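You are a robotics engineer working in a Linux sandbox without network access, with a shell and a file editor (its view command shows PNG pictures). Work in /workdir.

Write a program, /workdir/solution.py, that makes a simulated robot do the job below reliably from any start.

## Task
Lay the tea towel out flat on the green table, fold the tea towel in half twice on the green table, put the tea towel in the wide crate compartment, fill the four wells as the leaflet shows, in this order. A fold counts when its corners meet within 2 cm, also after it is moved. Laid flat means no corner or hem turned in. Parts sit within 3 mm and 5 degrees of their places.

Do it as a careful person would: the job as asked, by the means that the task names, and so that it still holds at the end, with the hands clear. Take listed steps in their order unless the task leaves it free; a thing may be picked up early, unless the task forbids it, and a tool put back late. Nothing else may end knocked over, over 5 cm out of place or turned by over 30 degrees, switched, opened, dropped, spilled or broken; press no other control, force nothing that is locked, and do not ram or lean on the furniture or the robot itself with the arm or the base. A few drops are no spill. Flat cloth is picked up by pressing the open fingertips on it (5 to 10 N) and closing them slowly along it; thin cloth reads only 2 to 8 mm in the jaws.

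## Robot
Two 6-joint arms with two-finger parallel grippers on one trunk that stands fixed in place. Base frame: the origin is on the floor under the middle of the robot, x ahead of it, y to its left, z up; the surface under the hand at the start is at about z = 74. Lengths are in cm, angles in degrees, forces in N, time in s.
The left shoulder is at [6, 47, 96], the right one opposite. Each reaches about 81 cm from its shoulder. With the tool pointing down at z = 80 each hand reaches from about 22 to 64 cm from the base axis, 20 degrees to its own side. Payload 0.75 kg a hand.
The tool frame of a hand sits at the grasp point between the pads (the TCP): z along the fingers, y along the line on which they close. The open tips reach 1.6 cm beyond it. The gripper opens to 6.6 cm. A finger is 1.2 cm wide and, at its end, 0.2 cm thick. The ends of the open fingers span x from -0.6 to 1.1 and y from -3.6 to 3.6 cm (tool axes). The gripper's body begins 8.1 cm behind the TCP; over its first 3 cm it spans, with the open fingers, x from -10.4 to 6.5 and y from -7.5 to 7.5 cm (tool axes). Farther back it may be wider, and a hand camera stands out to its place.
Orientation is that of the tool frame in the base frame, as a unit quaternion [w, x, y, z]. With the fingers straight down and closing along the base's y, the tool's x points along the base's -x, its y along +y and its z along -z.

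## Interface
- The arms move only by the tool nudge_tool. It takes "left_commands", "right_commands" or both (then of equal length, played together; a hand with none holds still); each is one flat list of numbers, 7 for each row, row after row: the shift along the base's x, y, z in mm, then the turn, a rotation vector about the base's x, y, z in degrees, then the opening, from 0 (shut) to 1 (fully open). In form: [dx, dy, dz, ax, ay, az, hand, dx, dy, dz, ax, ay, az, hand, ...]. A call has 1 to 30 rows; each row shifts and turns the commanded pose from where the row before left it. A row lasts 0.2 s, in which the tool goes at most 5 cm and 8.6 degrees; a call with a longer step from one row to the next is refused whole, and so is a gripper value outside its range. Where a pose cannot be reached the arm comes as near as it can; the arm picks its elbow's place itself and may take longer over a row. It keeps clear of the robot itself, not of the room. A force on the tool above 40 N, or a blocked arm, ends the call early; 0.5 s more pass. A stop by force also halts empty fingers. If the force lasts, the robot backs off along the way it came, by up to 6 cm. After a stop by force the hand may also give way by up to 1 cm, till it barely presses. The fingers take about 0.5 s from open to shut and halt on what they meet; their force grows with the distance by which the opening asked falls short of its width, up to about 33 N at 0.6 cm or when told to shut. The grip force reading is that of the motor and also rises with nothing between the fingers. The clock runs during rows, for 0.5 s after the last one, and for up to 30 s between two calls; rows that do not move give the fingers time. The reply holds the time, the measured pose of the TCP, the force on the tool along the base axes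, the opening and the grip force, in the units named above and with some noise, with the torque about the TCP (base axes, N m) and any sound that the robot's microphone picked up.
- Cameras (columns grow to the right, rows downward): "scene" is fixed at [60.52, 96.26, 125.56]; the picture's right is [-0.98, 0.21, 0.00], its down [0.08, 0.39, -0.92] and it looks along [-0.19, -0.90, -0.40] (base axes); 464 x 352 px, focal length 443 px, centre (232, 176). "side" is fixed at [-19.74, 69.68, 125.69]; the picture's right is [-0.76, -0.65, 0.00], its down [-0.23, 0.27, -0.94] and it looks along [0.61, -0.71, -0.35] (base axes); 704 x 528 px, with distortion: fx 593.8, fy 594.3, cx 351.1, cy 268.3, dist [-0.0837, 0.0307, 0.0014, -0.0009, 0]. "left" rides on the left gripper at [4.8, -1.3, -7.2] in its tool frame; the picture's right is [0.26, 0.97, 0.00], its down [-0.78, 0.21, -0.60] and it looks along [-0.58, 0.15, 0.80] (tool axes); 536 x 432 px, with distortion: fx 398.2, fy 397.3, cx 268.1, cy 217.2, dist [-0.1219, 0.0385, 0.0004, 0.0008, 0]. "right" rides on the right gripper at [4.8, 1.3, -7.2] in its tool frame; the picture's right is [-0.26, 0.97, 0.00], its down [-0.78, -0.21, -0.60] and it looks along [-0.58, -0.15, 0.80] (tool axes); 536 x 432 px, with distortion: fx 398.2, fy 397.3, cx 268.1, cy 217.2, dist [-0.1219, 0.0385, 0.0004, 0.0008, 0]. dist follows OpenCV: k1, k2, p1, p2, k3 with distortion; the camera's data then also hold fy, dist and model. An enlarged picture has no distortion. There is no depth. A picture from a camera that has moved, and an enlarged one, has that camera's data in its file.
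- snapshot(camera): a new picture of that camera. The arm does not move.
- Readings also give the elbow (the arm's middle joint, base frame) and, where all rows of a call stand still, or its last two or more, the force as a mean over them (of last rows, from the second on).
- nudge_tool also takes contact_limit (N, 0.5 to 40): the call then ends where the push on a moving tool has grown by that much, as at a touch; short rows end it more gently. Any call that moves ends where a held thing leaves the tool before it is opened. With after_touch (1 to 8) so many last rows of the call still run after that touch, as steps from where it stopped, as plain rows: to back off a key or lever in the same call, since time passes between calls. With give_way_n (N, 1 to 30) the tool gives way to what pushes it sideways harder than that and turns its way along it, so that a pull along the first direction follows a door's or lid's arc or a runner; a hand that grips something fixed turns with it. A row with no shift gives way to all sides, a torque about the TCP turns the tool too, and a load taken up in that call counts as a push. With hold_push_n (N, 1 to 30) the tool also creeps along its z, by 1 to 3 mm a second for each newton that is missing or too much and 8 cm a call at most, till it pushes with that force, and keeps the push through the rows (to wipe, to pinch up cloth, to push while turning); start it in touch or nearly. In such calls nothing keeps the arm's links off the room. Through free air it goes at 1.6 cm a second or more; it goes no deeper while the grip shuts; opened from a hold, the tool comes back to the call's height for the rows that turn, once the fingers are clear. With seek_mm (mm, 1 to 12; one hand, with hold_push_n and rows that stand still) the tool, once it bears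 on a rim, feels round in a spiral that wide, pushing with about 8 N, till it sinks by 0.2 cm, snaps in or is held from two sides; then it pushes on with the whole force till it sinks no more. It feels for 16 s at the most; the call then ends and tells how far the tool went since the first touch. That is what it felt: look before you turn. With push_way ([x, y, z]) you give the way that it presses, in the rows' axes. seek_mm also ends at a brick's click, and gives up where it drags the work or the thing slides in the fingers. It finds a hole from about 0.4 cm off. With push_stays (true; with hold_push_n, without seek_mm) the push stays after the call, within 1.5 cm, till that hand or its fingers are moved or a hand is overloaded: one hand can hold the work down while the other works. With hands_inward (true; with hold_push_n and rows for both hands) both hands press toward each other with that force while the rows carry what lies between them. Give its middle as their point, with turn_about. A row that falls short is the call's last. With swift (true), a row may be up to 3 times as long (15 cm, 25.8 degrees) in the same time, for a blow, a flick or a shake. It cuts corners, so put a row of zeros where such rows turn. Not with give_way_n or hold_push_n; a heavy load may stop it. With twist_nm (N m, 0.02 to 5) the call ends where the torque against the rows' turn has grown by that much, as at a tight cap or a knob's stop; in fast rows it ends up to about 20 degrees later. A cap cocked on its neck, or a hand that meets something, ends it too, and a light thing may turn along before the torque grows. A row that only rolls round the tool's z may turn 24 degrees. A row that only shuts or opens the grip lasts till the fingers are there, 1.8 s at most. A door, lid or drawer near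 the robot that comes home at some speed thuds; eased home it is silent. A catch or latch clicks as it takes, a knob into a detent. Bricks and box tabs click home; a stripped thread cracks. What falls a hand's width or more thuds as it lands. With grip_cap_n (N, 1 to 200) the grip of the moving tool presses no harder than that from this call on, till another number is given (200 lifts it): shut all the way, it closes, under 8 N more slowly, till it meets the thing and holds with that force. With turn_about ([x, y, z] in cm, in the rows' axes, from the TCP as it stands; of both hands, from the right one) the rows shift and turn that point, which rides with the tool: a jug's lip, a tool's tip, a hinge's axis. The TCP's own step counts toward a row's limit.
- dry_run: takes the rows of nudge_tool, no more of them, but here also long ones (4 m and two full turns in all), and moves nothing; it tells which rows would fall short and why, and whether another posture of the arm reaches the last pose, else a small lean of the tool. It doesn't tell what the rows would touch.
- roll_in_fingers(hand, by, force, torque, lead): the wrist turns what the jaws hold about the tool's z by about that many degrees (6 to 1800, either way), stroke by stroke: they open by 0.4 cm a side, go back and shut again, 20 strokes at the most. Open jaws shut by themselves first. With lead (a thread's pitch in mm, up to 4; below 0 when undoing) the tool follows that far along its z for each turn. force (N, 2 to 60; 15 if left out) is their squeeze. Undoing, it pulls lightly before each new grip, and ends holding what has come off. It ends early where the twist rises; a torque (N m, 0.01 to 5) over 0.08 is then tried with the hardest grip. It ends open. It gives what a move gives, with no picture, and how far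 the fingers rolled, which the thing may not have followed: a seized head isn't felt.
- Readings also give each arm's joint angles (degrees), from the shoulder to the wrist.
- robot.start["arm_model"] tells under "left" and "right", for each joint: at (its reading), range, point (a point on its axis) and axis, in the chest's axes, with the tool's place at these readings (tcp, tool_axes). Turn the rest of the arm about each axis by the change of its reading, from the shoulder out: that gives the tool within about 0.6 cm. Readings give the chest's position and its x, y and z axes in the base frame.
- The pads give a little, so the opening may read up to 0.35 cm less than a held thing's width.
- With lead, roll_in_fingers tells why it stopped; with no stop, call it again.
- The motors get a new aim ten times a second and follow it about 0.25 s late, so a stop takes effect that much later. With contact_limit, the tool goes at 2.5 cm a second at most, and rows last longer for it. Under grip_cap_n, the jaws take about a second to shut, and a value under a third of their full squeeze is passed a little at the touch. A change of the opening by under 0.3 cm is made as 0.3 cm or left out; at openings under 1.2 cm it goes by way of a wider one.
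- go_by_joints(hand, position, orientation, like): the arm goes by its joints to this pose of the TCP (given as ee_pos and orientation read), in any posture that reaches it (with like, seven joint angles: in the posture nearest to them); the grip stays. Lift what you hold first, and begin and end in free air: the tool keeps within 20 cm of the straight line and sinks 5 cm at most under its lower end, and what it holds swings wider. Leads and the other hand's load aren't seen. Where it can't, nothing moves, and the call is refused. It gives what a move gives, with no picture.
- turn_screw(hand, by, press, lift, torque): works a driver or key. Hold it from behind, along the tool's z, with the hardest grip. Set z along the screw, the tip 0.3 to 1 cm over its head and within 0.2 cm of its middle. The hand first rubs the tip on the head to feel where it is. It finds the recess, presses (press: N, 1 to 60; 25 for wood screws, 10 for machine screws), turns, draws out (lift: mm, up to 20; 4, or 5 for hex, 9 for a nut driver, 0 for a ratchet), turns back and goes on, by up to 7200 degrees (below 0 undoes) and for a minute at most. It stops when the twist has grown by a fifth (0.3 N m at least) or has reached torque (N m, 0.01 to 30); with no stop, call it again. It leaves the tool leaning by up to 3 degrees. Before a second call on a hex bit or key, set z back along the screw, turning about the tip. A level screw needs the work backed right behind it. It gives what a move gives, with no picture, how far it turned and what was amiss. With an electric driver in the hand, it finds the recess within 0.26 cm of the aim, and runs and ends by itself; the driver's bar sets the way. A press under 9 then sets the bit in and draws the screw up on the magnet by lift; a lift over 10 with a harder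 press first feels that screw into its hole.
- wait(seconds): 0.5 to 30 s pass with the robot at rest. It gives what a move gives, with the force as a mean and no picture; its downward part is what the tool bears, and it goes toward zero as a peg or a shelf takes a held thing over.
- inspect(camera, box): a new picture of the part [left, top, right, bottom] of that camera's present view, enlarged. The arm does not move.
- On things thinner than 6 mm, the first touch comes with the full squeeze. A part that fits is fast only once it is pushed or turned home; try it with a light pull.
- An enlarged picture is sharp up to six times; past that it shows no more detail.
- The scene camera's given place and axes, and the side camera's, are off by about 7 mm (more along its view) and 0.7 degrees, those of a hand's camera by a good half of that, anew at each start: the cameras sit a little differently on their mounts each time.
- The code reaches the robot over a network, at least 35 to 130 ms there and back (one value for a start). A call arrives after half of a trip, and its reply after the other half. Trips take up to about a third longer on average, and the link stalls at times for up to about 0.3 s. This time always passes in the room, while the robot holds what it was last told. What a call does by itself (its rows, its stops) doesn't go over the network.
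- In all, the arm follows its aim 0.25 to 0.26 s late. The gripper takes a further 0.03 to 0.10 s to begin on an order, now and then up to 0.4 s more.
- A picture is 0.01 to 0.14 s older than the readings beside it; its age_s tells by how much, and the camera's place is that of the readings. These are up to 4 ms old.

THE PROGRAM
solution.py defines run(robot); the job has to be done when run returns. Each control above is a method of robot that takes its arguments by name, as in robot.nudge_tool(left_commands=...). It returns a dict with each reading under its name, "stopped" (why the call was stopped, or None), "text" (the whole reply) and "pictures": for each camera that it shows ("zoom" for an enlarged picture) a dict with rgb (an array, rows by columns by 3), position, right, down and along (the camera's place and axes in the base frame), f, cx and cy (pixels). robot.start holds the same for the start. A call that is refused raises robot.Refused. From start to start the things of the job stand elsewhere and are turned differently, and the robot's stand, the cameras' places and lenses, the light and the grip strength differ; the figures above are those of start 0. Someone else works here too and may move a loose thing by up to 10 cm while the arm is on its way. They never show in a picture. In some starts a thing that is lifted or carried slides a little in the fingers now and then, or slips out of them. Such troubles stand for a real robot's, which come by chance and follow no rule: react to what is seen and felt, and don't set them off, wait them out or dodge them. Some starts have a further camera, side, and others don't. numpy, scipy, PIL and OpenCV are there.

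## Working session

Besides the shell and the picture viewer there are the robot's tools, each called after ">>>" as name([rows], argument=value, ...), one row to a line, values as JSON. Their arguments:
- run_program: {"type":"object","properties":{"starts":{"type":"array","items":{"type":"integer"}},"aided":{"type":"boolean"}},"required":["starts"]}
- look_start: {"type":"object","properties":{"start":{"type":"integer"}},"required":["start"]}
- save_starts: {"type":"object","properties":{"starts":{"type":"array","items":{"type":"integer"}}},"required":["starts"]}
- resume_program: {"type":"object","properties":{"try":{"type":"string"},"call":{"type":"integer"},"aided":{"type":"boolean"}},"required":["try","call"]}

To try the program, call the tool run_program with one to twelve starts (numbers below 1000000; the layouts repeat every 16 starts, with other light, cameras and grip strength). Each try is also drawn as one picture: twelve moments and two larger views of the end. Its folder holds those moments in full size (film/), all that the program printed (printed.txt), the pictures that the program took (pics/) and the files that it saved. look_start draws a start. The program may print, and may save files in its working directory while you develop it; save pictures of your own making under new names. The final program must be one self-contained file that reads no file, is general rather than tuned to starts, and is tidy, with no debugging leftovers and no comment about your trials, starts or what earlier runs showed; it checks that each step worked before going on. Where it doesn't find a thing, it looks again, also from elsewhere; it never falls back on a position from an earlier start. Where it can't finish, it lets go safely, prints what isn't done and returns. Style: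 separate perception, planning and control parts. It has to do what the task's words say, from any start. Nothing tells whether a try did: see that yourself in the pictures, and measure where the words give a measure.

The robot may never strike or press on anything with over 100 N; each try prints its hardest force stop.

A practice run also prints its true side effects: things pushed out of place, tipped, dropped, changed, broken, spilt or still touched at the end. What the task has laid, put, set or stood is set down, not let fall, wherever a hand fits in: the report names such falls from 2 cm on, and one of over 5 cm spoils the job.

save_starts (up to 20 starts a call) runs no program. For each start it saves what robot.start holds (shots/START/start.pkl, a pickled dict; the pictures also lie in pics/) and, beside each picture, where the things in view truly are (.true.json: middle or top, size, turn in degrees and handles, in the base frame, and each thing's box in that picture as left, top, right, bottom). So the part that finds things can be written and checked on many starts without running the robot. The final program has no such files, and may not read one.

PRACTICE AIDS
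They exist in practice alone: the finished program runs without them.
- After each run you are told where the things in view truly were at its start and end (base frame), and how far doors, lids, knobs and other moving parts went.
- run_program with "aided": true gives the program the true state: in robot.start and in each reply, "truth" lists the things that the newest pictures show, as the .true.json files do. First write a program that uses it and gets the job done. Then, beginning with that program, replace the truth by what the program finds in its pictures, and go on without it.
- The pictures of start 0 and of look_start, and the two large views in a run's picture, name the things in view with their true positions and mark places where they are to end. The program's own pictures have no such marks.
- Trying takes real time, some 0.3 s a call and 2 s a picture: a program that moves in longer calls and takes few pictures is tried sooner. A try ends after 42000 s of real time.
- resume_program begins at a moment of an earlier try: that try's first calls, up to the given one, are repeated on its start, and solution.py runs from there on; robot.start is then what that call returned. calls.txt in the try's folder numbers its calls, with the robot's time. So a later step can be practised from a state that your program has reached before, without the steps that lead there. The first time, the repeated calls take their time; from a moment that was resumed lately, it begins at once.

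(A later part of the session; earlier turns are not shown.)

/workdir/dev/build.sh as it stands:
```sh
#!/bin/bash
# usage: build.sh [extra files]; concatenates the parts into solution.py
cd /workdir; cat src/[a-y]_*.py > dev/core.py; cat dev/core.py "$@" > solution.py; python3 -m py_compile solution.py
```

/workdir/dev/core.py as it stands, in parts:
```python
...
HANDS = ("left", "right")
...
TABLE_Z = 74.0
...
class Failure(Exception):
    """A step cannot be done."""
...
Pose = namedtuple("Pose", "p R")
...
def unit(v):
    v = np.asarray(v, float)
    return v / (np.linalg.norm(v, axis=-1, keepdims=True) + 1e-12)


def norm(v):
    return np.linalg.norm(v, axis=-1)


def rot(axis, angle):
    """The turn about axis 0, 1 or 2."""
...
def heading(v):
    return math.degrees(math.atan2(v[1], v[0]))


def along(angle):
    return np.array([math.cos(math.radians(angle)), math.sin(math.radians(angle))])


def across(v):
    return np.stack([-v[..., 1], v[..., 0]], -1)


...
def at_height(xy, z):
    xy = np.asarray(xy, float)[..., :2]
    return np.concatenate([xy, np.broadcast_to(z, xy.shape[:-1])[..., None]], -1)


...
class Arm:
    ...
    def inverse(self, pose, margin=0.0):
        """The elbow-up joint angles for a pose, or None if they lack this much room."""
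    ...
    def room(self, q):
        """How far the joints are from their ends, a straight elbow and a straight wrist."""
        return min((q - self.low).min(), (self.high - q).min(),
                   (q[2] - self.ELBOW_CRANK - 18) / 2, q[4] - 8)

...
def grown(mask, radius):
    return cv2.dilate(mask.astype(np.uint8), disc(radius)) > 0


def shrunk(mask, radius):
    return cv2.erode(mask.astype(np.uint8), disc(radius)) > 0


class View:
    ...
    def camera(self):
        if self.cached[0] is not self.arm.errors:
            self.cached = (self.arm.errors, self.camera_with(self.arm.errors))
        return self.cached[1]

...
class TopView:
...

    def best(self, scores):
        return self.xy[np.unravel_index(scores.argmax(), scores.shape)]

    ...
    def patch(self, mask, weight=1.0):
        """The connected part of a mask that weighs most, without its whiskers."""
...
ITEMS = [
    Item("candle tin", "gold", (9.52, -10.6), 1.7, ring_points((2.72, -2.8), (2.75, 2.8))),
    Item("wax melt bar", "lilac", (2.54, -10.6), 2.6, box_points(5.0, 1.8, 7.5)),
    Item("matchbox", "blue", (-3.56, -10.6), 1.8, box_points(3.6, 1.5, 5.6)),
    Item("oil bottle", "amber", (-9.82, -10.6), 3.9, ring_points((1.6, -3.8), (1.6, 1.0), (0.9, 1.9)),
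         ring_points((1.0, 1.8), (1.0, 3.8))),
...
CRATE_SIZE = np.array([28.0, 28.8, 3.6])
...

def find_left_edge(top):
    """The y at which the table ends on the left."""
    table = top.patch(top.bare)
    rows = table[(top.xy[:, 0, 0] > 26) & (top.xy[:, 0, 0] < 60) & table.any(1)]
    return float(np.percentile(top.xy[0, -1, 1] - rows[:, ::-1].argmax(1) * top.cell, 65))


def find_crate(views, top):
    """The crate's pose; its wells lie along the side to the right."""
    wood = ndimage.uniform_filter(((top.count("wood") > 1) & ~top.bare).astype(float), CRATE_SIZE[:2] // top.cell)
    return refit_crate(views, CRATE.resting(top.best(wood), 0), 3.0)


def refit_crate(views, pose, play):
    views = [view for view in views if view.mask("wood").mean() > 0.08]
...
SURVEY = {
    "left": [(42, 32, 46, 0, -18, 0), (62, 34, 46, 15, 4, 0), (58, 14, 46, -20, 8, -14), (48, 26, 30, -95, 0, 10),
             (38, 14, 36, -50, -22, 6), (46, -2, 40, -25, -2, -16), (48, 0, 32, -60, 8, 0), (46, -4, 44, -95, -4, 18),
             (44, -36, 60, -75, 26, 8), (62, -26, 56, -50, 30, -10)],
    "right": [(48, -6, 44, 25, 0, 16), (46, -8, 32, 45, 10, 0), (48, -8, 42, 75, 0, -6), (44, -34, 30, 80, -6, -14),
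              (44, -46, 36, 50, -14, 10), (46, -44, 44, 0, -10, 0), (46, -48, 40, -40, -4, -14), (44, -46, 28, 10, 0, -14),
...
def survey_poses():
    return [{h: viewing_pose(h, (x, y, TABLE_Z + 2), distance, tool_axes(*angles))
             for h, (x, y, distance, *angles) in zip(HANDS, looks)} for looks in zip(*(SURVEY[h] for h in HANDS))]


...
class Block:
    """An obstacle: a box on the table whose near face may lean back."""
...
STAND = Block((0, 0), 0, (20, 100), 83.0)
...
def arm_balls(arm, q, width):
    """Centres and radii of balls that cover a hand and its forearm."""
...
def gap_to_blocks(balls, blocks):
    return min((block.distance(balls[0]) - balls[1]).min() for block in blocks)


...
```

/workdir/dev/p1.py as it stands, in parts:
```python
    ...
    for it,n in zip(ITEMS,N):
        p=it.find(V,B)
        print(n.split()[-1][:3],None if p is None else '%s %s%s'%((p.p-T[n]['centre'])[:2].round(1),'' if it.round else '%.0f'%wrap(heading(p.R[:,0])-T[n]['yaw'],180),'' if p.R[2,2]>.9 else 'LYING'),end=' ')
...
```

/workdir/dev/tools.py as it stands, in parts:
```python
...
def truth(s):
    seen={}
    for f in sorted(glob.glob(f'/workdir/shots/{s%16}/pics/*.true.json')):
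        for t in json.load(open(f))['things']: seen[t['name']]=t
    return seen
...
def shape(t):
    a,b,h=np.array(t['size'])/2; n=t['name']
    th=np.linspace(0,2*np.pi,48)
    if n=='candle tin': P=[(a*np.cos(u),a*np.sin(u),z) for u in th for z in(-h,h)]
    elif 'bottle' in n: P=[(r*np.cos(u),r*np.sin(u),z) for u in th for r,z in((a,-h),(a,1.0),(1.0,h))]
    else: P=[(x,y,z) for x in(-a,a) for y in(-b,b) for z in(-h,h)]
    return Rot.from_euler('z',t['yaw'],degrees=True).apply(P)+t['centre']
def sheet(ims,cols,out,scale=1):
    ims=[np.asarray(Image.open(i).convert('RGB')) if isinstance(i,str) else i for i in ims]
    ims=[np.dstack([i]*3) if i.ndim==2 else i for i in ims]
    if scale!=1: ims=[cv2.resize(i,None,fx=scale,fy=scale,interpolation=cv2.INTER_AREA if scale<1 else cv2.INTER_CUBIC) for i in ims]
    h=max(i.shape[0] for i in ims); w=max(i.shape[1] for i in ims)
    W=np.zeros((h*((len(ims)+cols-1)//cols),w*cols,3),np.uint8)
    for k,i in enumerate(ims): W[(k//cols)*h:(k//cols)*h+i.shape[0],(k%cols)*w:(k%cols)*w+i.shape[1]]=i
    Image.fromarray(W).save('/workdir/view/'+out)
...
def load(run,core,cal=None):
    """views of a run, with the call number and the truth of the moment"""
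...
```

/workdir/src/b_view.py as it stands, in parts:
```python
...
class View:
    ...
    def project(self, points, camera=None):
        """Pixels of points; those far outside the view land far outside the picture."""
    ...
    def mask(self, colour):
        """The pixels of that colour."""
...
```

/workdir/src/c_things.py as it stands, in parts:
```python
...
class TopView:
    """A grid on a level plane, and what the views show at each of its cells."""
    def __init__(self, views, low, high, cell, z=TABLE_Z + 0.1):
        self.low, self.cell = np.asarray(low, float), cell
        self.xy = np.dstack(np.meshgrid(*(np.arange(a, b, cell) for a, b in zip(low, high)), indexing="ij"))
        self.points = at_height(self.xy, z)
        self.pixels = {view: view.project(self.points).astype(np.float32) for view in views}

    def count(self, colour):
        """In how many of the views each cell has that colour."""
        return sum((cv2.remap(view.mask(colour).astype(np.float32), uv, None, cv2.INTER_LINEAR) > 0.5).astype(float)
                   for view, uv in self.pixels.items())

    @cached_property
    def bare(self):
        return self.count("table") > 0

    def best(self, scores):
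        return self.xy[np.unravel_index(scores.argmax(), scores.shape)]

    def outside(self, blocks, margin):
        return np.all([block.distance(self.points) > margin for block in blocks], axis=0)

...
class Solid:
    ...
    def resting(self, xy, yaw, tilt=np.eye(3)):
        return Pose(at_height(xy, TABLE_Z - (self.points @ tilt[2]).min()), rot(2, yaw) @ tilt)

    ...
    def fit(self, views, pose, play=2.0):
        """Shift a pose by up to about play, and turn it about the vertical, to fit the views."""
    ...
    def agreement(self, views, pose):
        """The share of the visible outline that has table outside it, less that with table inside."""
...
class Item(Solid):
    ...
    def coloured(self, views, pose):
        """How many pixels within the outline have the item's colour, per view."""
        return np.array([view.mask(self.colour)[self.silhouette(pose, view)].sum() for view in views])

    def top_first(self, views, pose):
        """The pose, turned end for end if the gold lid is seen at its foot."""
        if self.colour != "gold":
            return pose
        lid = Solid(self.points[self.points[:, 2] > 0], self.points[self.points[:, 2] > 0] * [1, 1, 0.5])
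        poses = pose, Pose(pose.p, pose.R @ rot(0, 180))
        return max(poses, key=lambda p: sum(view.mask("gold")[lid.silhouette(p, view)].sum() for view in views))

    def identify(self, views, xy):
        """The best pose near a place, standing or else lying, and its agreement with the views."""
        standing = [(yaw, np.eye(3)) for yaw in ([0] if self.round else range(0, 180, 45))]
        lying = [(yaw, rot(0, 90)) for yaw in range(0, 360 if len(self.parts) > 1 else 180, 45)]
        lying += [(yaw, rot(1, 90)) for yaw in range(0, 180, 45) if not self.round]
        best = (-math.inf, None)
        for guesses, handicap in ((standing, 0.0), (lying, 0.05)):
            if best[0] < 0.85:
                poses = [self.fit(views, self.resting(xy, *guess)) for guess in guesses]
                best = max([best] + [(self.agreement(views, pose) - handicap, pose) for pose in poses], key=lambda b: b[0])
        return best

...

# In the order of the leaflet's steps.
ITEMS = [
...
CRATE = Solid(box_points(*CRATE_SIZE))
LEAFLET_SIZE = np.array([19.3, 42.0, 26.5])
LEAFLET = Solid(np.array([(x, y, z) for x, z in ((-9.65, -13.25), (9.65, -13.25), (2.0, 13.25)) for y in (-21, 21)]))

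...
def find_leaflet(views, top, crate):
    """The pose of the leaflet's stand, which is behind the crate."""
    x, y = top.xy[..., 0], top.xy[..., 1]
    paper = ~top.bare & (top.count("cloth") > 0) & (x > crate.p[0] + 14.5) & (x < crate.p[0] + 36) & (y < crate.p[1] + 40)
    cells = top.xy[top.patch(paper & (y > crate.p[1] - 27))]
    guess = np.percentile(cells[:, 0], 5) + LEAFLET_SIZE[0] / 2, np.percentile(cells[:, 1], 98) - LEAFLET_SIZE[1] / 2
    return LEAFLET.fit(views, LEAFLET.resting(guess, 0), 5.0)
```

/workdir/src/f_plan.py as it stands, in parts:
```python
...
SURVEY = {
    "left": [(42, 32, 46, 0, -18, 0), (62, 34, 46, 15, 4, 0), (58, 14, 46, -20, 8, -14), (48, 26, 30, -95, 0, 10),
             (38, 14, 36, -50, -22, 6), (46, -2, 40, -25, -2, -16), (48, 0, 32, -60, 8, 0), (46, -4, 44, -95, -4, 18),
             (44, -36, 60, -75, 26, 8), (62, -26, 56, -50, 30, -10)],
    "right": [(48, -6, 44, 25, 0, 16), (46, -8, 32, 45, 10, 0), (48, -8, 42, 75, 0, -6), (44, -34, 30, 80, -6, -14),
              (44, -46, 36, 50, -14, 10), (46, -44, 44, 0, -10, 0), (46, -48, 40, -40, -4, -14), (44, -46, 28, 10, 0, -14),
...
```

View /workdir/view/a.png

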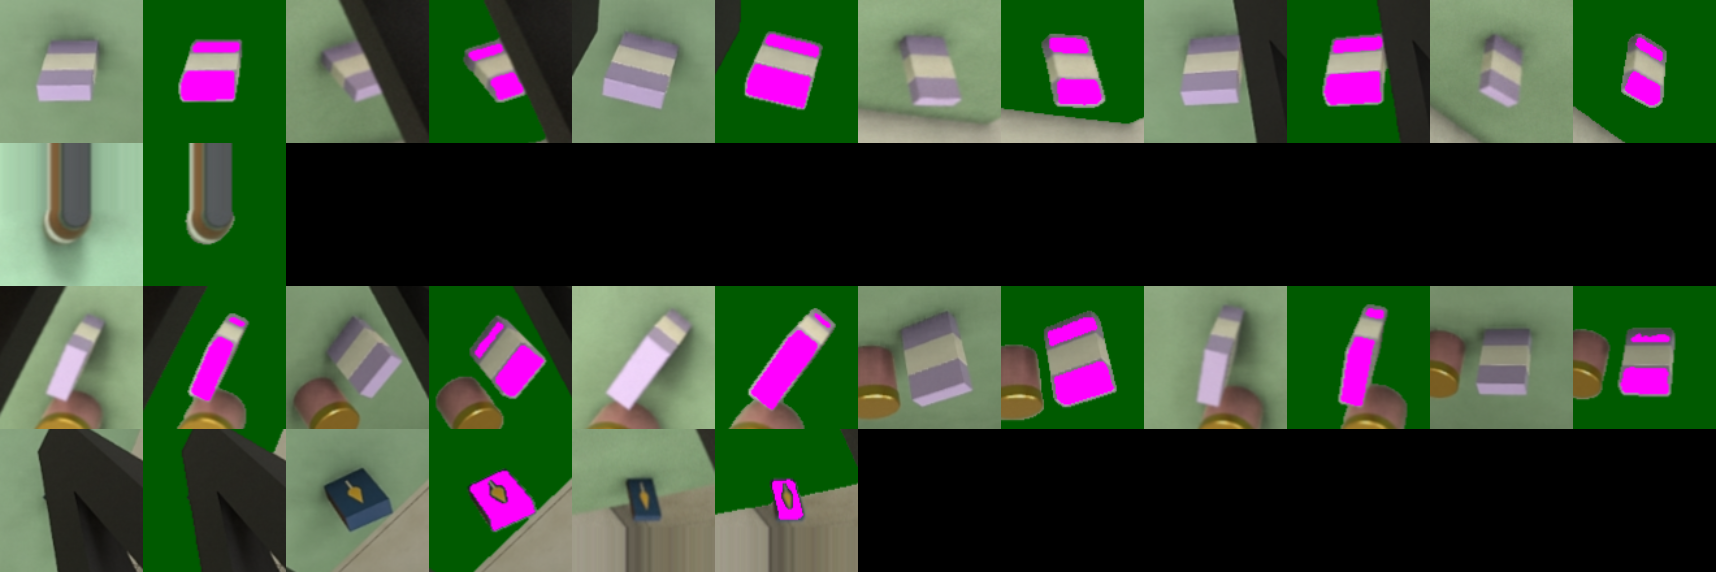

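```bash
cd /workdir/dev; python3 - <<'EOF'
p='../src/c_things.py'; s=open(p).read()
a=s.index('    def identify(self, views, xy):'); b=s.index('# In the order of the leaflet')
s=s[:a]+'''    def guess(self, views, xy, tilt, yaws):
        """The resting pose near a place that covers most of the item's colour and least of the table."""
        shifts = at_height(list(itertools.product(np.arange(-4, 4.1, 0.4), repeat=2)), 0.0)
        points = np.vstack([self.points[::1 + 2 * self.round] * share for share in (0.85, 0.6, 0.3)])
        options = []
        for pose in (self.resting(xy, yaw, tilt) for yaw in yaws):
            placed = pose.p + points @ pose.R.T + shifts[:, None]
            scores = sum(view.share(self.colour, uv) - 3 * view.share("table", uv)
                         for view in views for uv in [view.project(placed)]).sum(1)
            scores = ndimage.uniform_filter(scores.reshape(21, 21), 2).ravel()
            options.append((scores.max(), Pose(pose.p + shifts[scores.argmax()], pose.R)))
        return [pose for _, pose in sorted(options, key=lambda option: -option[0])[:3]]

    def identify(self, views, xy):
        """The best pose near a place, standing or else lying, and its agreement with the views."""
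        half_turn = range(0, 180, 20)
        postures = [(np.eye(3), [0] if self.round else half_turn),
                    (rot(0, 90), range(0, 360, 20) if len(self.parts) > 1 else half_turn)]
        postures += [] if self.round else [(rot(1, 90), half_turn)]
        best = (-math.inf, None)
        for tilt, yaws in postures:
            for pose in self.guess(views, xy, tilt, yaws) if best[0] < 0.85 else []:
                pose = self.fit(views, pose, 1.0)
                best = max(best, (self.agreement(views, pose) - 0.05 * (tilt[2, 2] < 1), pose), key=lambda b: b[0])
        return best

    def find(self, views, blocks, near=(53.0, -11.0), radius=(36.0, 74.0)):
        """The item's pose on the table, or None."""
        tops = [TopView(views, np.subtract(near[:2], radius), np.add(near[:2], radius), 0.5, TABLE_Z + z)
                for z in (0.8, 3.0, 5.2)]
        votes = sum(top.count(self.colour) * ~top.bare * top.outside(blocks, 0.5) for top in tops)
        votes = ndimage.gaussian_filter(votes, 2) * (ndimage.uniform_filter(tops[0].bare.astype(float), 25) > 0.2)
        for _ in range(3):
            xy = tops[0].best(votes)
            counts = self.coloured(views, self.resting(xy, 0))
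            best = [views[i] for i in np.argsort(-counts)[:4] if counts[i] > 20]
            score, pose = self.identify(best, xy) if best and votes.max() > 0.02 else (0, None)
            if score > 0.5:
                return self.top_first(best, pose)
            votes[norm(tops[0].xy - xy) < 5] = 0
        return None


'''+s[b:]
s=s.replace('''        self.pixels = {view: view.project(self.points).astype(np.float32) for view in views}
''','''        self.pixels = {view: view.project(self.points) for view in views}
''')
s=s.replace('''        return sum((cv2.remap(view.mask(colour).astype(np.float32), uv, None, cv2.INTER_LINEAR) > 0.5).astype(float)
                   for view, uv in self.pixels.items())
''','''        return sum(np.round(view.share(colour, uv)) for view, uv in self.pixels.items())
''')
s=s.replace("LEAFLET_SIZE = np.array([19.3, 42.0, 26.5])","LEAFLET_SIZE = np.array([19.3, 42.0, 27.6])")
s=s.replace("((-9.65, -13.25), (9.65, -13.25), (2.0, 13.25))","((-9.65, -13.8), (9.65, -13.8), (0.0, 13.8))")
s=s.replace('''    return LEAFLET.fit(views, LEAFLET.resting(guess, 0), 5.0)
''','''    poses = [LEAFLET.fit(views, LEAFLET.resting(np.add(guess, (abs(yaw) / 3.5, 0)), yaw), 1.5) for yaw in (-10, 0, 10)]
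    return max(poses, key=lambda pose: LEAFLET.agreement(views, pose))
''')
open(p,'w').write(s)
p='../src/b_view.py'; s=open(p).read()
s=s.replace('''    @cached_property
    def rim(self):''','''    def share(self, colour, uv):
        """How much of that colour there is at a grid of pixels."""
        return cv2.remap(self.mask(colour).astype(np.float32), uv.astype(np.float32), None, cv2.INTER_LINEAR)

    @cached_property
    def rim(self):''')
open(p,'w').write(s)
EOF
bash build.sh; python3 p1.py 14 4 1 8 2 5 9 12 13 15 0 3; cat h1.py
```

```text
14 edge 0.7 crate [-0.2 -0.3] -0.3 leaf [ 67.6 -58.5] -1 0.25  | tin [ 0.4 -0.5]  bar [ 0.3 -0.2] 1 mat [ 0.4 -0.4] -1 bot [ 0.4 -0.3]  1.5s 1.3s
4 edge 1.2 crate [0.4 0.2] 0.6 leaf [ 72.6 -47.8] 11 0.36  | tin [-0.3  0.6]  bar [-0.3  0.4] 1 mat [-0.4  0.5] -0 bot [-0.2  0.1]  1.1s 1.1s
1 edge 0.2 crate [-0.5 -0.5] -0.4 leaf [ 72.3 -44.9] 7 0.09 [70.7, -44.4, 10.0] | tin [-0.3 -0.4]  bar [-0.  -0.5] -4 mat [ 0.1 -0.4] -0 bot [ 0.1 -0.5]  1.1s 1.3s
8 edge 1.1 crate [0.2 0.5] 0.4 leaf [ 78.6 -51.6] 2 0.53 [78.4, -52.2, 2.0] | tin [-0.2  0.6]  bar [-0.2  0.6] -1 mat [-0.   0.3] 2 bot [-0.2  0.5]  1.2s 1.4s
2 edge 0.5 crate [-0.4 -0.1] -0.4 leaf [ 72.3 -40.1] 5 0.51  | tin [-0.3 -0.1]  bar [-0.3 -0.2] 0 mat None bot [-0.2  0.1]  1.2s 1.4s
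5 edge 0.5 crate [ 0.7 -0.4] -0.2 leaf [ 74.5 -39.3] -9 0.49  | tin [ 0.7 -0.3]  bar [ 0.8 -0.1] -1 mat [ 0.7 -0.2] 1 bot [ 0.7 -0.3]  1.2s 1.7s
9 edge 0.6 crate [ 0.  -0.1] -0.4 leaf [ 71.7 -34.6] 1 0.48  | tin [ 0.3 -0.1]  bar [ 0.4 -0.2] 1 mat [ 0.2 -0.1] 1 bot None 1.2s 1.1s
12 edge -0.0 crate [-0.5 -0.6] -0.7 leaf [ 72.2 -45.1] -3 0.55  | tin [ 0.4 -0.8]  bar [ 0.5 -0.4] -1 mat [ 0.6 -0.6] 0 bot [ 0.4 -0.6]  1.3s 1.6s
13 edge 1.1 crate [0.  0.1] 0.2 leaf [ 80.4 -45.3] 9 0.53  | tin [-0.1  0.3]  bar [-0.   0.3] -0 mat [-0.1  0.2] -0 bot [-0.1  0.3]  1.5s 1.4s
15 edge 0.6 crate [ 1.1 -0.1] 0.2 leaf [ 78.6 -35.3] 3 0.53  | tin [ 0.7 -0. ]  bar [ 0.9 -0.1] -1 mat [ 0.9 -0. ] 0 bot [0.8 0. ]  1.5s 1.5s
0 edge 0.6 crate [-0.3 -0. ] -0.0 leaf [ 76.5 -42.9] 1 0.48  | tin [-0.3 -0.1]  bar [-0.3 -0.1] -0 mat [-0.2 -0.1] 1 bot [-0.3 -0.1]  1.0s 1.1s
3 edge 0.8 crate [0.1 0.3] 0.8 leaf [ 74.3 -24.3] 6 0.59  | tin [-0.7  0.2]  bar [-0.6  0.4] 0 mat [-0.5  0.1] 1 bot [-0.9  0.2]  1.3s 1.4s
from tools import *
import core
from core import *
S=[0,1,2,3,4,5,8,9,12,13,14,15]
def chroma(v):
    f=v.smooth+4; c=np.log(f[...,[0,2]]/f[...,1:2])
    g=(c[...,0]<-.11)&(c[...,1]<-.08)&(f[...,1]>70)&(f[...,1]<250)
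    t=np.median(c[g],0) if g.mean()>.02 else np.array([-.19,-.23])
    return c-t
ims=[]; res=.1
for s in S:
    arms,V=load(f'005_start{s}',core); V=V[:20]; c=np.array(truth(s)['tea towel']['centre'])
    hid={h:grown(np.percentile([v.smooth.max(2) for v in V if v.arm.hand==h],80,axis=0)<80,5) for h in HANDS}
    X,Y=np.meshgrid(np.arange(c[0]+21,c[0]-21,-res),np.arange(c[1]+22,c[1]-24,-res),indexing='ij'); G=np.dstack([X,Y,X*0+74.2])
    free=np.zeros(X.shape); seen=np.zeros(X.shape); acc=np.zeros(X.shape+(3,)); W=np.zeros(X.shape)
    for v in V:
        k=chroma(v); tab=(k[...,0]<.085)&(abs(k[...,1])<.11)&(k[...,0]>-.15)&(v.smooth[...,1]>45)
        u=v.project(G).astype(np.float32); rm=lambda a:cv2.remap(a.astype(np.float32),u[...,0],u[...,1],cv2.INTER_LINEAR)
        ok=rm(~hid[v.arm.hand])>.99; t=rm(tab)*ok; free+=t; seen+=ok
        d=G-v.camera.p; w=ok*(-d[...,2]/norm(d))**80+1e-30*ok; acc+=rm(v.rgb)*w[...,None]; W+=w
    im=(acc/np.maximum(W,1e-40)[...,None]); m=(free>.6); im[m]*=.45; im[seen==0]=(0,0,80)
    im=im.astype(np.uint8).copy()
    for i,p in enumerate(truth(s)['tea towel']['own_corners']): cv2.circle(im,(int((c[1]+22-p[1])/res),int((c[0]+21-p[0])/res)),4,[(0,255,255),(0,0,255),(255,0,255),(255,255,0)][i])
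    cv2.putText(im,'%d z2=%.1f'%(s,truth(s)['tea towel']['own_corners'][2][2]),(12,20),0,.7,(255,255,0),2); ims.append(im)
sheet(ims,4,'a.png')
```

```bash
cd /workdir/dev; python3 - <<'EOF'
p='../src/c_things.py'; s=open(p).read()
a=s.index("    poses = [LEAFLET.fit(")
s=s[:a]+"    return LEAFLET.fit(views, LEAFLET.resting(guess, 0), 5.0)\n"
open(p,'w').write(s)
EOF
bash build.sh; cat > p4.py <<'EOF'
from tools import *
import core,time,sys
from core import *
arms,V=load('005_start2',core); V=V[:20]; it=ITEMS[2]
tops = [TopView(V, (17,-85),(89,63), 0.5, TABLE_Z + z) for z in (0.8, 3.0, 5.2)]
votes = sum(top.count(it.colour) * ~top.bare for top in tops); votes=ndimage.gaussian_filter(votes,2)*(ndimage.uniform_filter(tops[0].bare.astype(float), 25) > 0.2)
for _ in range(4):
    xy=tops[0].best(votes); print(xy,votes.max()); votes[norm(tops[0].xy-xy)<5]=0
    c=it.coloured(V,it.resting(xy,0)); b=[V[i] for i in np.argsort(-c)[:4] if c[i]>20]; print(c, it.identify(b,xy) if b else None)
# coverage
def cover(poses):
    top=TopView([],(20,-85),(90,58),.5); n=np.zeros(top.xy.shape[:2])
    for pp in poses:
        for h,P in pp.items():
            v=V[0 if h=='left' else 1]; q=arms[h].inverse(P,2)
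            if q is None: print('unreach',h,P.p); continue
            cam=Pose(P.p+P.R@v.mount.p,P.R@v.mount.R); ok=(~v.fingers).astype(np.float32)
            f=lambda z:cv2.remap(ok,v.project(at_height(top.xy,z),cam).astype(np.float32),None,cv2.INTER_LINEAR)
            n+=f(74)*f(79)*np.minimum(1,(50/norm(top.points-cam.p))**3)
    return cv2.applyColorMap(np.clip(n*50,0,255).astype(np.uint8),cv2.COLORMAP_JET)[::-1,::-1,::-1]
a=cover(survey_poses())
SURVEY['left'][0]=(37,36,46,0,-22,0); SURVEY['left'][3]=(48,38,34,-95,-14,10); SURVEY['left'][4]=(33,12,38,-50,-22,6); SURVEY['right'][0]=(38,-6,44,25,-14,16)
b=cover(survey_poses()); sheet([a,b],2,'a.png',2.5)
for pp in survey_poses()[:5]: print({h:(P.p.round(),round(gap_to_blocks(arm_balls(arms[h],arms[h].inverse(P),6.6),[STAND]),1),round(arms[h].room(arms[h].inverse(P)))) for h,P in pp.items()})
EOF
python3 p4.py
```

```text
[47.5 49.5] 3.4610403
[   0    0 1125    0    0  416    0    0    0    0    0    0    0    0    0    0    0    0    0    0] (np.float64(0.3173643958474108), Pose(p=array([47.66, 50.69, 76.8 ]), R=array([[-0.72, -0.7 ,  0.  ],
       [ 0.7 , -0.72,  0.  ],
       [ 0.  ,  0.  ,  1.  ]])))
[47.5 54.5] 1.4750885
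[  0   0 231   0   0 235   0   0   0   0   0   0   0   0   0   0   0   0   0   0] (np.float64(0.4654195011337869), Pose(p=array([47.6 , 50.26, 76.8 ]), R=array([[-0.61, -0.8 ,  0.  ],
       [ 0.8 , -0.61,  0.  ],
       [ 0.  ,  0.  ,  1.  ]])))
[51.5 58. ] 0.22714594
[ 0  0  0  0  0 68  0  0  0  0  0  0  0  0  0  0  0  0  0  0] (np.float64(0.2074468085106383), Pose(p=array([48.24, 53.9 , 76.8 ]), R=array([[ 1.  ,  0.07,  0.  ],
       [-0.07,  1.  ,  0.  ],
       [ 0.  ,  0.  ,  1.  ]])))
[44.5 45.5] 0.15566057
[  0   0  71   0   0 116   0   0   0   0   0   0   0   0   0   0   0   0   0   0] (np.float64(0.7003154574132492), Pose(p=array([47.41, 49.67, 76.8 ]), R=array([[-0.89, -0.46,  0.  ],
       [ 0.46, -0.89,  0.  ],
       [ 0.  ,  0.  ,  1.  ]])))
{'left': (array([ 35.,  30., 113.]), np.float64(31.5), 4), 'right': (array([ 33., -12., 110.]), np.float64(28.4), 11)}
{'left': (array([ 46.,  24., 108.]), np.float64(33.7), 16), 'right': (array([ 34., -15.,  95.]), np.float64(15.3), 35)}
{'left': (array([ 40.,  24., 107.]), np.float64(29.2), 29), 'right': (array([ 37., -20., 105.]), np.float64(23.9), 27)}
{'left': (array([ 41.,  44., 100.]), np.float64(22.5), 41), 'right': (array([ 35., -39.,  95.]), np.float64(14.9), 49)}
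{'left': (array([ 26.,   9., 104.]), np.float64(19.8), 4), 'right': (array([ 41., -50., 103.]), np.float64(25.8), 25)}
```

View /workdir/view/a.png

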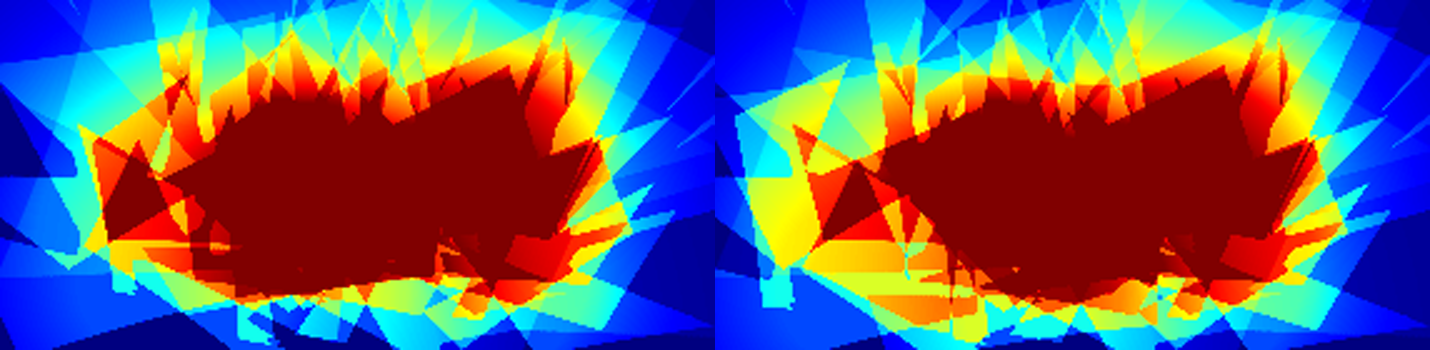

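```bash
cd /workdir/dev; python3 - <<'EOF'
p='../src/f_plan.py'; s=open(p).read()
s=s.replace("(42, 32, 46, 0, -18, 0)","(37, 36, 46, 0, -20, 0)").replace("(48, 26, 30, -95, 0, 10)","(48, 38, 34, -95, -14, 10)").replace("(38, 14, 36, -50, -22, 6)","(34, 12, 38, -50, -20, 6)").replace("(48, -6, 44, 25, 0, 16)","(38, -8, 44, 25, -14, 16)")
open(p,'w').write(s)
p='../src/c_things.py'; s=open(p).read()
s=s.replace("def find(self, views, blocks, near=(53.0, -11.0), radius=(36.0, 74.0)):","def find(self, views, blocks, near, radius, enough):")
s=s.replace('''"""The item's pose on the table, or None."""''','''"""The item's pose within a radius of a place, or None if no pose agrees enough with the views."""''')
s=s.replace("if best and votes.max() > 0.02 else (0, None)\n            if score > 0.5:","if best and votes.max() > 0.1 else (0, None)\n            if score > enough:")
open(p,'w').write(s)
EOF
sed -i 's/it.find(V,B)/it.find(V,B,(53,-11),(36,74),.25)/' p1.py; bash build.sh; python3 h1.py
```

```text
(no output)
```

View /workdir/view/a.png

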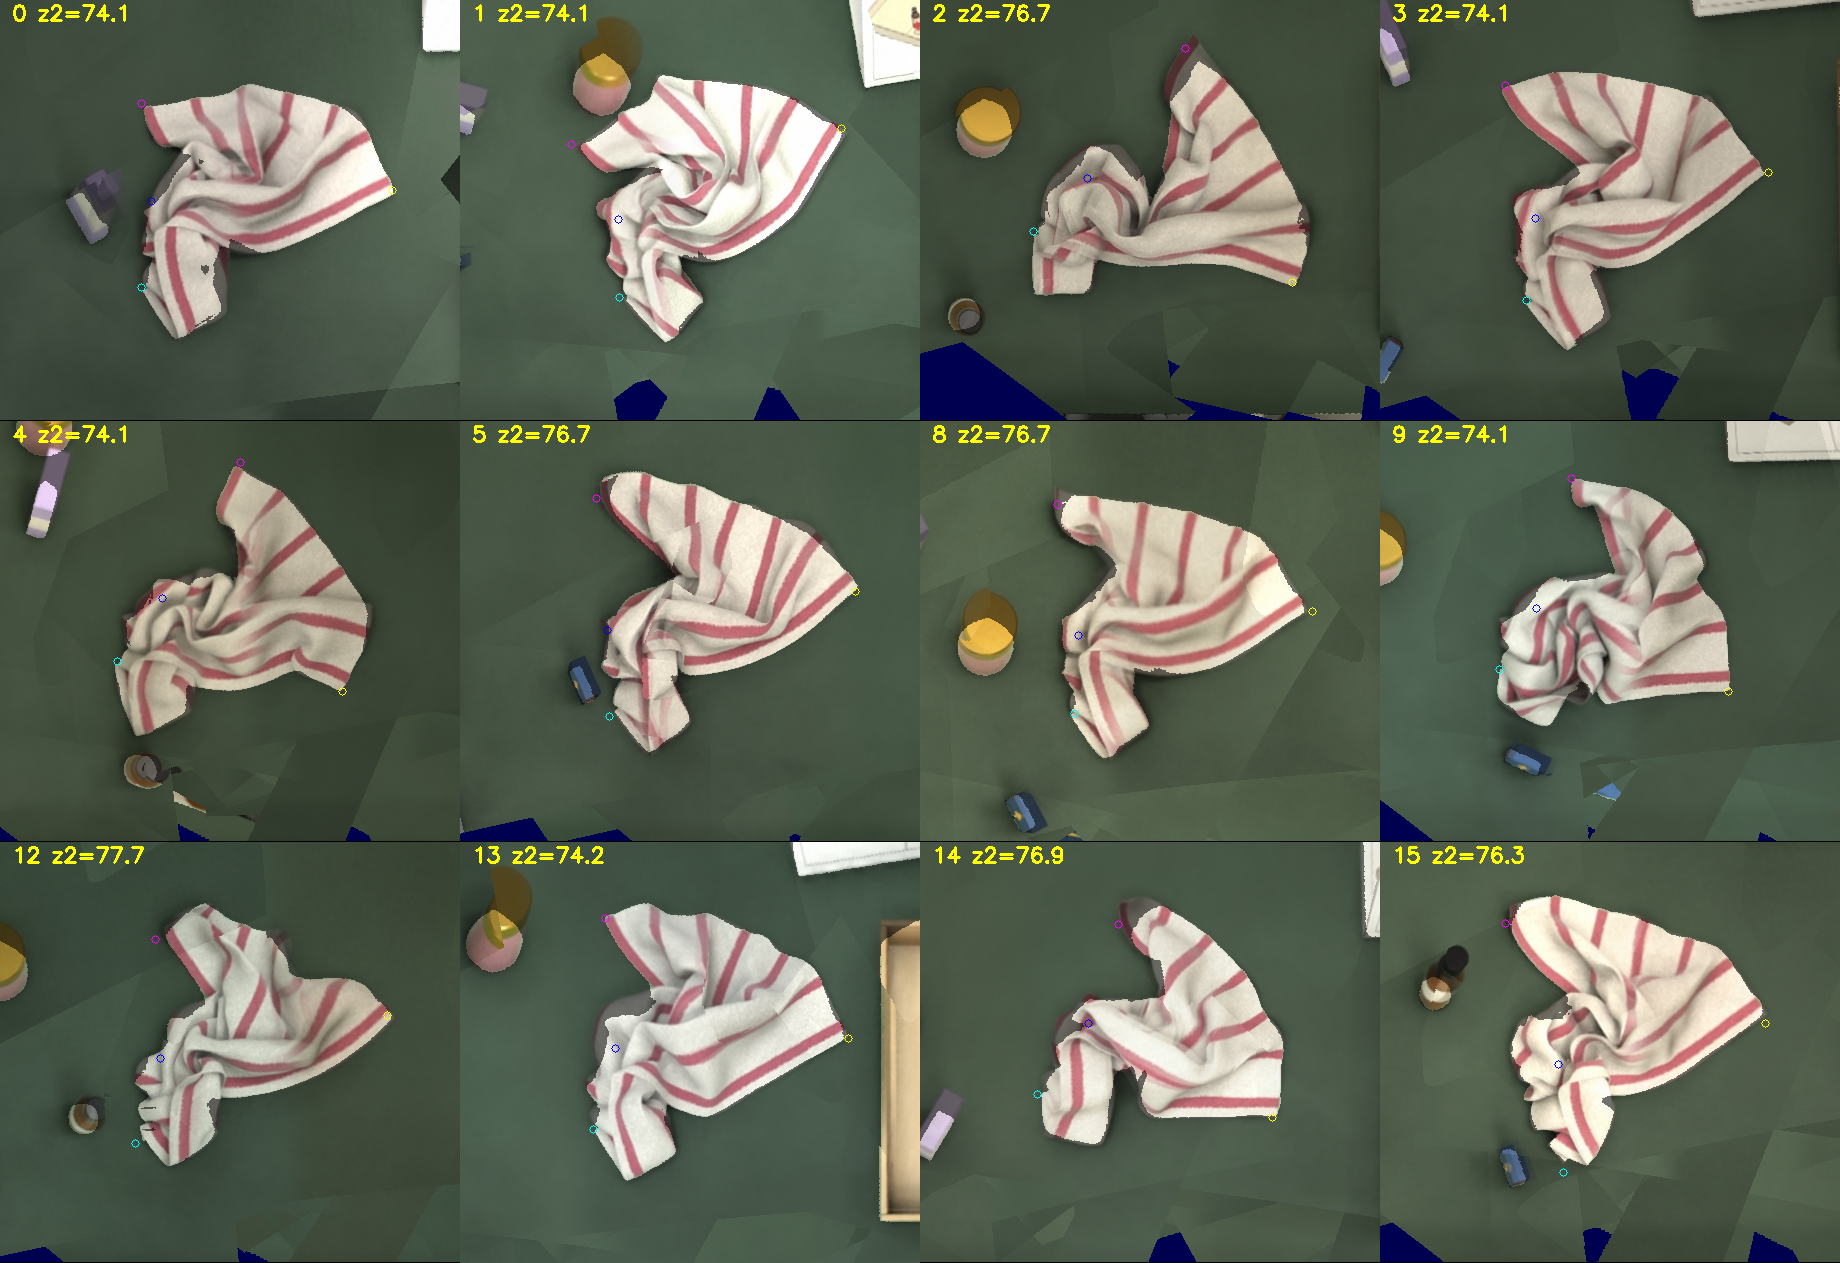

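```bash
cd /workdir/dev; cat > ../src/d_towel.py <<'EOF'


# ======================================================================================
# Perception: the towel
# ======================================================================================

TOWEL_LENGTH, TOWEL_WIDTH = 45.2, 30.6
# A corner's place, the direction of the hem that it is to be held by, and that of its other hem.
Corner = namedtuple("Corner", "p a b")
# A hem's corners by the hand that takes them, its length, and whether it is one of the long ones.
Hem = namedtuple("Hem", "corners length long")


def square_corner(p, a, inside):
    return Corner(p, a, across(a) * np.sign(across(a) @ inside))


class Quad:
    """Four corners: near right, far right, far left and near left."""

    def __init__(self, corners):
        self.corners = np.array(corners)
        self.centre = self.corners.mean(0)
        self.ends = {"right": self.corners[:2].mean(0), "left": self.corners[2:].mean(0)}
        self.leftward = unit(self.ends["left"] - self.ends["right"])
        self.away = -across(self.leftward)
        sides = norm(np.roll(self.corners, -1, 0) - self.corners)
        self.widths, self.lengths = sides[::2], sides[1::2]

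    def misfit(self, length, width):
        return max(abs(self.lengths - length).max(), abs(self.widths - width).max())


class Towel:
    """The outline of the cloth on the table, counter-clockwise in even steps."""

    STEP = 0.25

    def __init__(self, views, low, high, blocks):
        top = TopView(views, low, high, 0.15)
        red = top.count("red") > 0
        cloth = (top.count("cloth") > 0) & ~top.bare & top.outside(blocks, 0.3)
        cloth = ndimage.binary_fill_holes(shrunk(grown(top.patch(cloth, red), 3), 3))
        self.area, self.centre = cloth.sum() * top.cell ** 2, top.xy[cloth].mean(0)
        if (red & cloth).sum() * top.cell ** 2 < 6:
            raise Failure("the towel is not in sight")
        cells = max(cv2.findContours(cloth.astype(np.uint8), cv2.RETR_EXTERNAL, cv2.CHAIN_APPROX_NONE)[0], key=len)
        ring = ndimage.gaussian_filter1d(top.xy[cells[:, 0, 1], cells[:, 0, 0]], 1.5, axis=0, mode="wrap")
        way = np.r_[0, np.cumsum(norm(np.diff(ring, axis=0)))]
        self.points = np.array([np.interp(np.arange(0, way[-1], self.STEP), way, part) for part in ring.T]).T
        self.outward = -across(unit(self.ahead(0.75) - self.ahead(-0.75)))
        self.seen = top.at(top.bare, self.points + self.outward * 0.7)
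        self.striped = top.at(red, self.points - self.outward * 0.8)

    def ahead(self, way):
        return np.roll(self.points, -round(way / self.STEP), axis=0)

    def unseen(self):
        """The middle of the longest stretch of the outline that no view shows, or None."""
        labels, count = ndimage.label(~self.seen)
        longest = max((self.points[labels == k + 1] for k in range(count)), key=len, default=[])
        return longest.mean(0) if len(longest) * self.STEP > 3 else None

    def edge(self, p, way, inward, reach):
        """The straight edge that runs from near p along that way: a point on it, and its direction."""
        for band in (3.0, 1.0):
            local = (self.points - p) @ np.array([way, inward]).T
            on = self.seen & (local[:, 0] > 1) & (local[:, 0] < reach) & (abs(local[:, 1]) < band)
            on &= self.outward @ inward < -0.8
            if on.sum() * self.STEP > 2.5:
                fit = cv2.fitLine(self.points[on].astype(np.float32), cv2.DIST_L1, 0, 0.01, 0.01).ravel().astype(float)
                way = fit[:2] * np.sign(fit[:2] @ way)
                p, inward = fit[2:] + way * ((p - fit[2:]) @ way), square_corner(p, way, inward).b
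        return p, way

    def corner_near(self, guess, reach=11.0):
        """Where the edges meet that run roughly like a guessed corner's."""
        (p, a), (q, b) = self.edge(guess.p, guess.a, guess.b, reach), self.edge(guess.p, guess.b, guess.a, reach)
        if abs(a @ b) > 0.7:
            return guess
        return Corner(p + a * ((q - p) @ across(b)) / (a @ across(b)), a, b)

    def outermost(self, angle):
        """The corner that sticks out farthest along a heading."""
        p = self.points[self.seen][np.argmax(self.points[self.seen] @ along(angle))]
        corner = self.corner_near(Corner(p, along(angle + 135), along(angle - 135)))
        return corner if norm(corner.p - p) < 1.5 else corner._replace(p=p)

    @cached_property
    def quad(self):
        box = cv2.boxPoints(cv2.minAreaRect(self.points.astype(np.float32))).astype(float)
        box = sorted(box, key=lambda p: heading(p - box.mean(0)))
        longest = max(np.diff(box[:3], axis=0), key=norm)
        box = min((np.roll(box, k, 0) for k in range(4)),
                  key=lambda b: abs(unit(b[1] - b[0]) @ unit(longest)) - unit(b[3] - b[0])[1] / 2)
        return Quad([self.corner_near(Corner(p, unit(box[(i + 1) % 4] - p), unit(box[i - 1] - p))).p
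                     for i, p in enumerate(box)])

    def raggedness(self):
        """How far the outline strays from its four sides, or falls short of their corners."""
        ring = self.quad.corners.astype(np.float32)
        strays = max(abs(cv2.pointPolygonTest(ring, tuple(p), True)) for p in self.points[self.seen])
        return strays, norm(self.points[:, None] - ring).min(0).max()

    def corner_at(self, i, way):
        """The corner at a point of the outline, to be held by the hem that runs that way round."""
        a, b = (unit(self.ahead(side * 4.0)[i] - self.points[i]) for side in (way, -way))
        return Corner(self.points[i], *(along(heading(a + b) - 45 * side) for side in (way, -way)))

    def hems(self):
        """Stretches between two corners that look like a whole hem, each with its likeness."""
        before, after = unit(self.points - self.ahead(-2.5)), unit(self.ahead(2.5) - self.points)
        bend = np.degrees(np.arctan2((across(before) * after).sum(1), (before * after).sum(1))) * self.seen
        tips = np.flatnonzero((bend == ndimage.maximum_filter1d(bend, 17, mode="wrap")) & (bend > 35))
        for i, j in itertools.permutations(tips, 2):
            stretch = np.arange(i, j + len(bend) * (j < i)) % len(bend)
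            length, middle = len(stretch) * self.STEP, stretch[12:-12]
            if not 20 < length < 50:
                continue
            labels, count = ndimage.label(self.striped[middle])
            stripes = sum(0.4 < (labels == k + 1).sum() * self.STEP < 2.4 for k in range(count))
            long = length > 37.5
            likeness = (min(bend[i], 90) + min(bend[j], 90) - np.clip(abs(bend[middle]) - 30, 0, None).max()) / 45
            likeness += (5 - stripes if long else min(stripes, 4)) - abs(length - (TOWEL_LENGTH if long else TOWEL_WIDTH) + 1) / 3
            corners = sorted([self.corner_at(i, 1), self.corner_at(j, -1)], key=lambda corner: -corner.p[1])
            yield likeness, Hem(dict(zip(HANDS, corners)), length, long)
EOF
python3 - <<'EOF'
p='../src/c_things.py'; s=open(p).read()
s=s.replace('''    def best(self, scores):''','''    def at(self, mask, xy):
        return ndimage.map_coordinates(mask.astype(np.uint8), ((xy - self.low) / self.cell).T, order=0, mode="nearest") > 0

    def best(self, scores):''')
a=s.index("def find_left_edge(top):"); b=s.index("def find_crate")
s=s[:a]+'''def find_left_edge(top):
    """The y at which the table ends on the left."""
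    table = top.patch(top.bare)
    rows = table[(top.xy[:, 0, 0] > 26) & (top.xy[:, 0, 0] < 60) & table.any(1)]
    return float(np.percentile(top.xy[0, -1, 1] - rows[:, ::-1].argmax(1) * top.cell, 65))


def find_near_edge(top):
    """The x at which the table begins."""
    table = top.patch(top.bare)
    return float(np.percentile(top.xy[0, 0, 0] + table[:, table.any(0)].argmax(0) * top.cell, 30))


'''+s[b:]
open(p,'w').write(s)
EOF
bash build.sh; cat > p5.py <<'EOF'
from tools import *
import core,time,sys
from core import *
N=('candle tin','wax melt bar','blue matchbox','small oil bottle'); ims=[]; res=.1
def mosaic(V,x0,x1,y0,y1,res=.1):
    X,Y=np.meshgrid(np.arange(x1,x0,-res),np.arange(y1,y0,-res),indexing='ij'); G=np.dstack([X,Y,X*0+74.2]); acc=np.zeros(X.shape+(3,)); W=np.zeros(X.shape)
    for v in V:
        u=v.project(G).astype(np.float32); rm=lambda a:cv2.remap(a.astype(np.float32),u[...,0],u[...,1],cv2.INTER_LINEAR)
        ok=rm(~v.fingers)>.99; d=G-v.camera.p; w=ok*(-d[...,2]/norm(d))**80+1e-30*ok; acc+=rm(v.rgb)*w[...,None]; W+=w
    return (acc/np.maximum(W,1e-40)[...,None]).astype(np.uint8).copy(),lambda p:(int((y1-p[1])/res),int((x1-p[0])/res))
if __name__=='__main__':
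  for s in [0,1,2,3,4,5,8,9,12,13,14,15]:
    arms,V=load(f'005_start{s}',core); V=V[:20]; T=truth(s); c=np.array(T['tea towel']['centre']); c0=T['green table']['top']
    top=TopView(V,(15,-90),(92,62),.3); ne=find_near_edge(top)
    B=[Block((c0[0]-12.95,c0[1]-30),0,CRATE_SIZE/2,77.6)]+[Block(T[n]['centre'],T[n]['yaw'],np.array(T[n]['size'])/2+.5,80) for n in N]
    V=sorted(V,key=lambda v:norm(v.camera.p[:2]-c[:2]))[:4]; t0=time.time()
    t=Towel(V,(ne+.7,-45),(80,c0[1]+58),B); H=sorted(t.hems(),key=lambda h:-h[0]); h=H[0][1]; C=np.array(T['tea towel']['own_corners'])[:,:2]
    print(s,'near %.1f'%(ne-c0[0]+34),'%.1fs'%(time.time()-t0),[('%.1f'%a,b.length) for a,b in H[:3]],h.corners['left'].p-C[2],h.corners['right'].p-C[3],t.unseen())
    im,px=mosaic(V,c[0]-21,c[0]+21,c[1]-24,c[1]+22)
    for p,se,st in zip(t.points,t.seen,t.striped): cv2.circle(im,px(p),1,(0,0,255) if not se else (255,255,0) if st else (0,255,0))
    for k in h.corners.values(): cv2.line(im,px(k.p),px(k.p+k.a*5),(255,0,255),2); cv2.line(im,px(k.p),px(k.p+k.b*3),(0,255,255),2)
    ims.append(im)
  sheet(ims,4,'a.png')
EOF
python3 p5.py
```

```text
0 near -1.1 0.3s [('7.0', 31.25), ('5.6', 29.25), ('5.5', 27.0)] [-0.45 -0.07] [-0.1   0.07] None
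1 near -0.8 0.2s [('6.3', 31.5), ('5.1', 27.5), ('4.2', 33.0)] [-0.14 -0.84] [-0.35 -0.37] None
2 near -1.1 0.3s [('6.0', 31.0), ('5.3', 42.5), ('5.3', 23.0)] [ 1.15 -1.04] [-0.13 -0.06] None
3 near -0.6 0.2s [('6.5', 31.25), ('4.9', 47.25), ('3.8', 22.0)] [-0.44  0.38] [0.06 0.64] None
4 near -0.6 0.2s [('6.6', 30.5), ('4.0', 32.0), ('3.8', 21.25)] [-0.23  0.38] [0.25 0.18] None
5 near -0.5 0.3s [('7.3', 30.0), ('4.9', 40.0), ('4.9', 46.5)] [ 1.99 -0.42] [ 0.57 -0.14] [43.52 19.02]
8 near -0.7 0.2s [('7.6', 30.0), ('6.1', 32.5), ('5.6', 28.25)] [1.3  0.26] [0.4  0.82] None
9 near -0.5 0.2s [('6.5', 31.5), ('4.2', 42.0), ('3.9', 33.5)] [-0.13 -0.15] [0.34 0.07] None
12 near -0.9 0.2s [('6.0', 44.5), ('4.9', 39.75), ('4.1', 44.75)] [-22.48  -1.29] [8.48 9.86] None
13 near -0.7 0.2s [('7.0', 31.0), ('5.6', 26.5), ('5.3', 42.75)] [-0.    0.07] [0.22 0.24] None
14 near -0.9 0.2s [('6.9', 31.0), ('4.7', 40.0), ('3.7', 44.5)] [ 2.23 -0.06] [ 0.22 -0.4 ] None
15 near 0.4 0.2s [('7.4', 30.25), ('5.4', 28.5), ('4.5', 33.5)] [ 2.39 -0.27] [1.21 0.31] None
```

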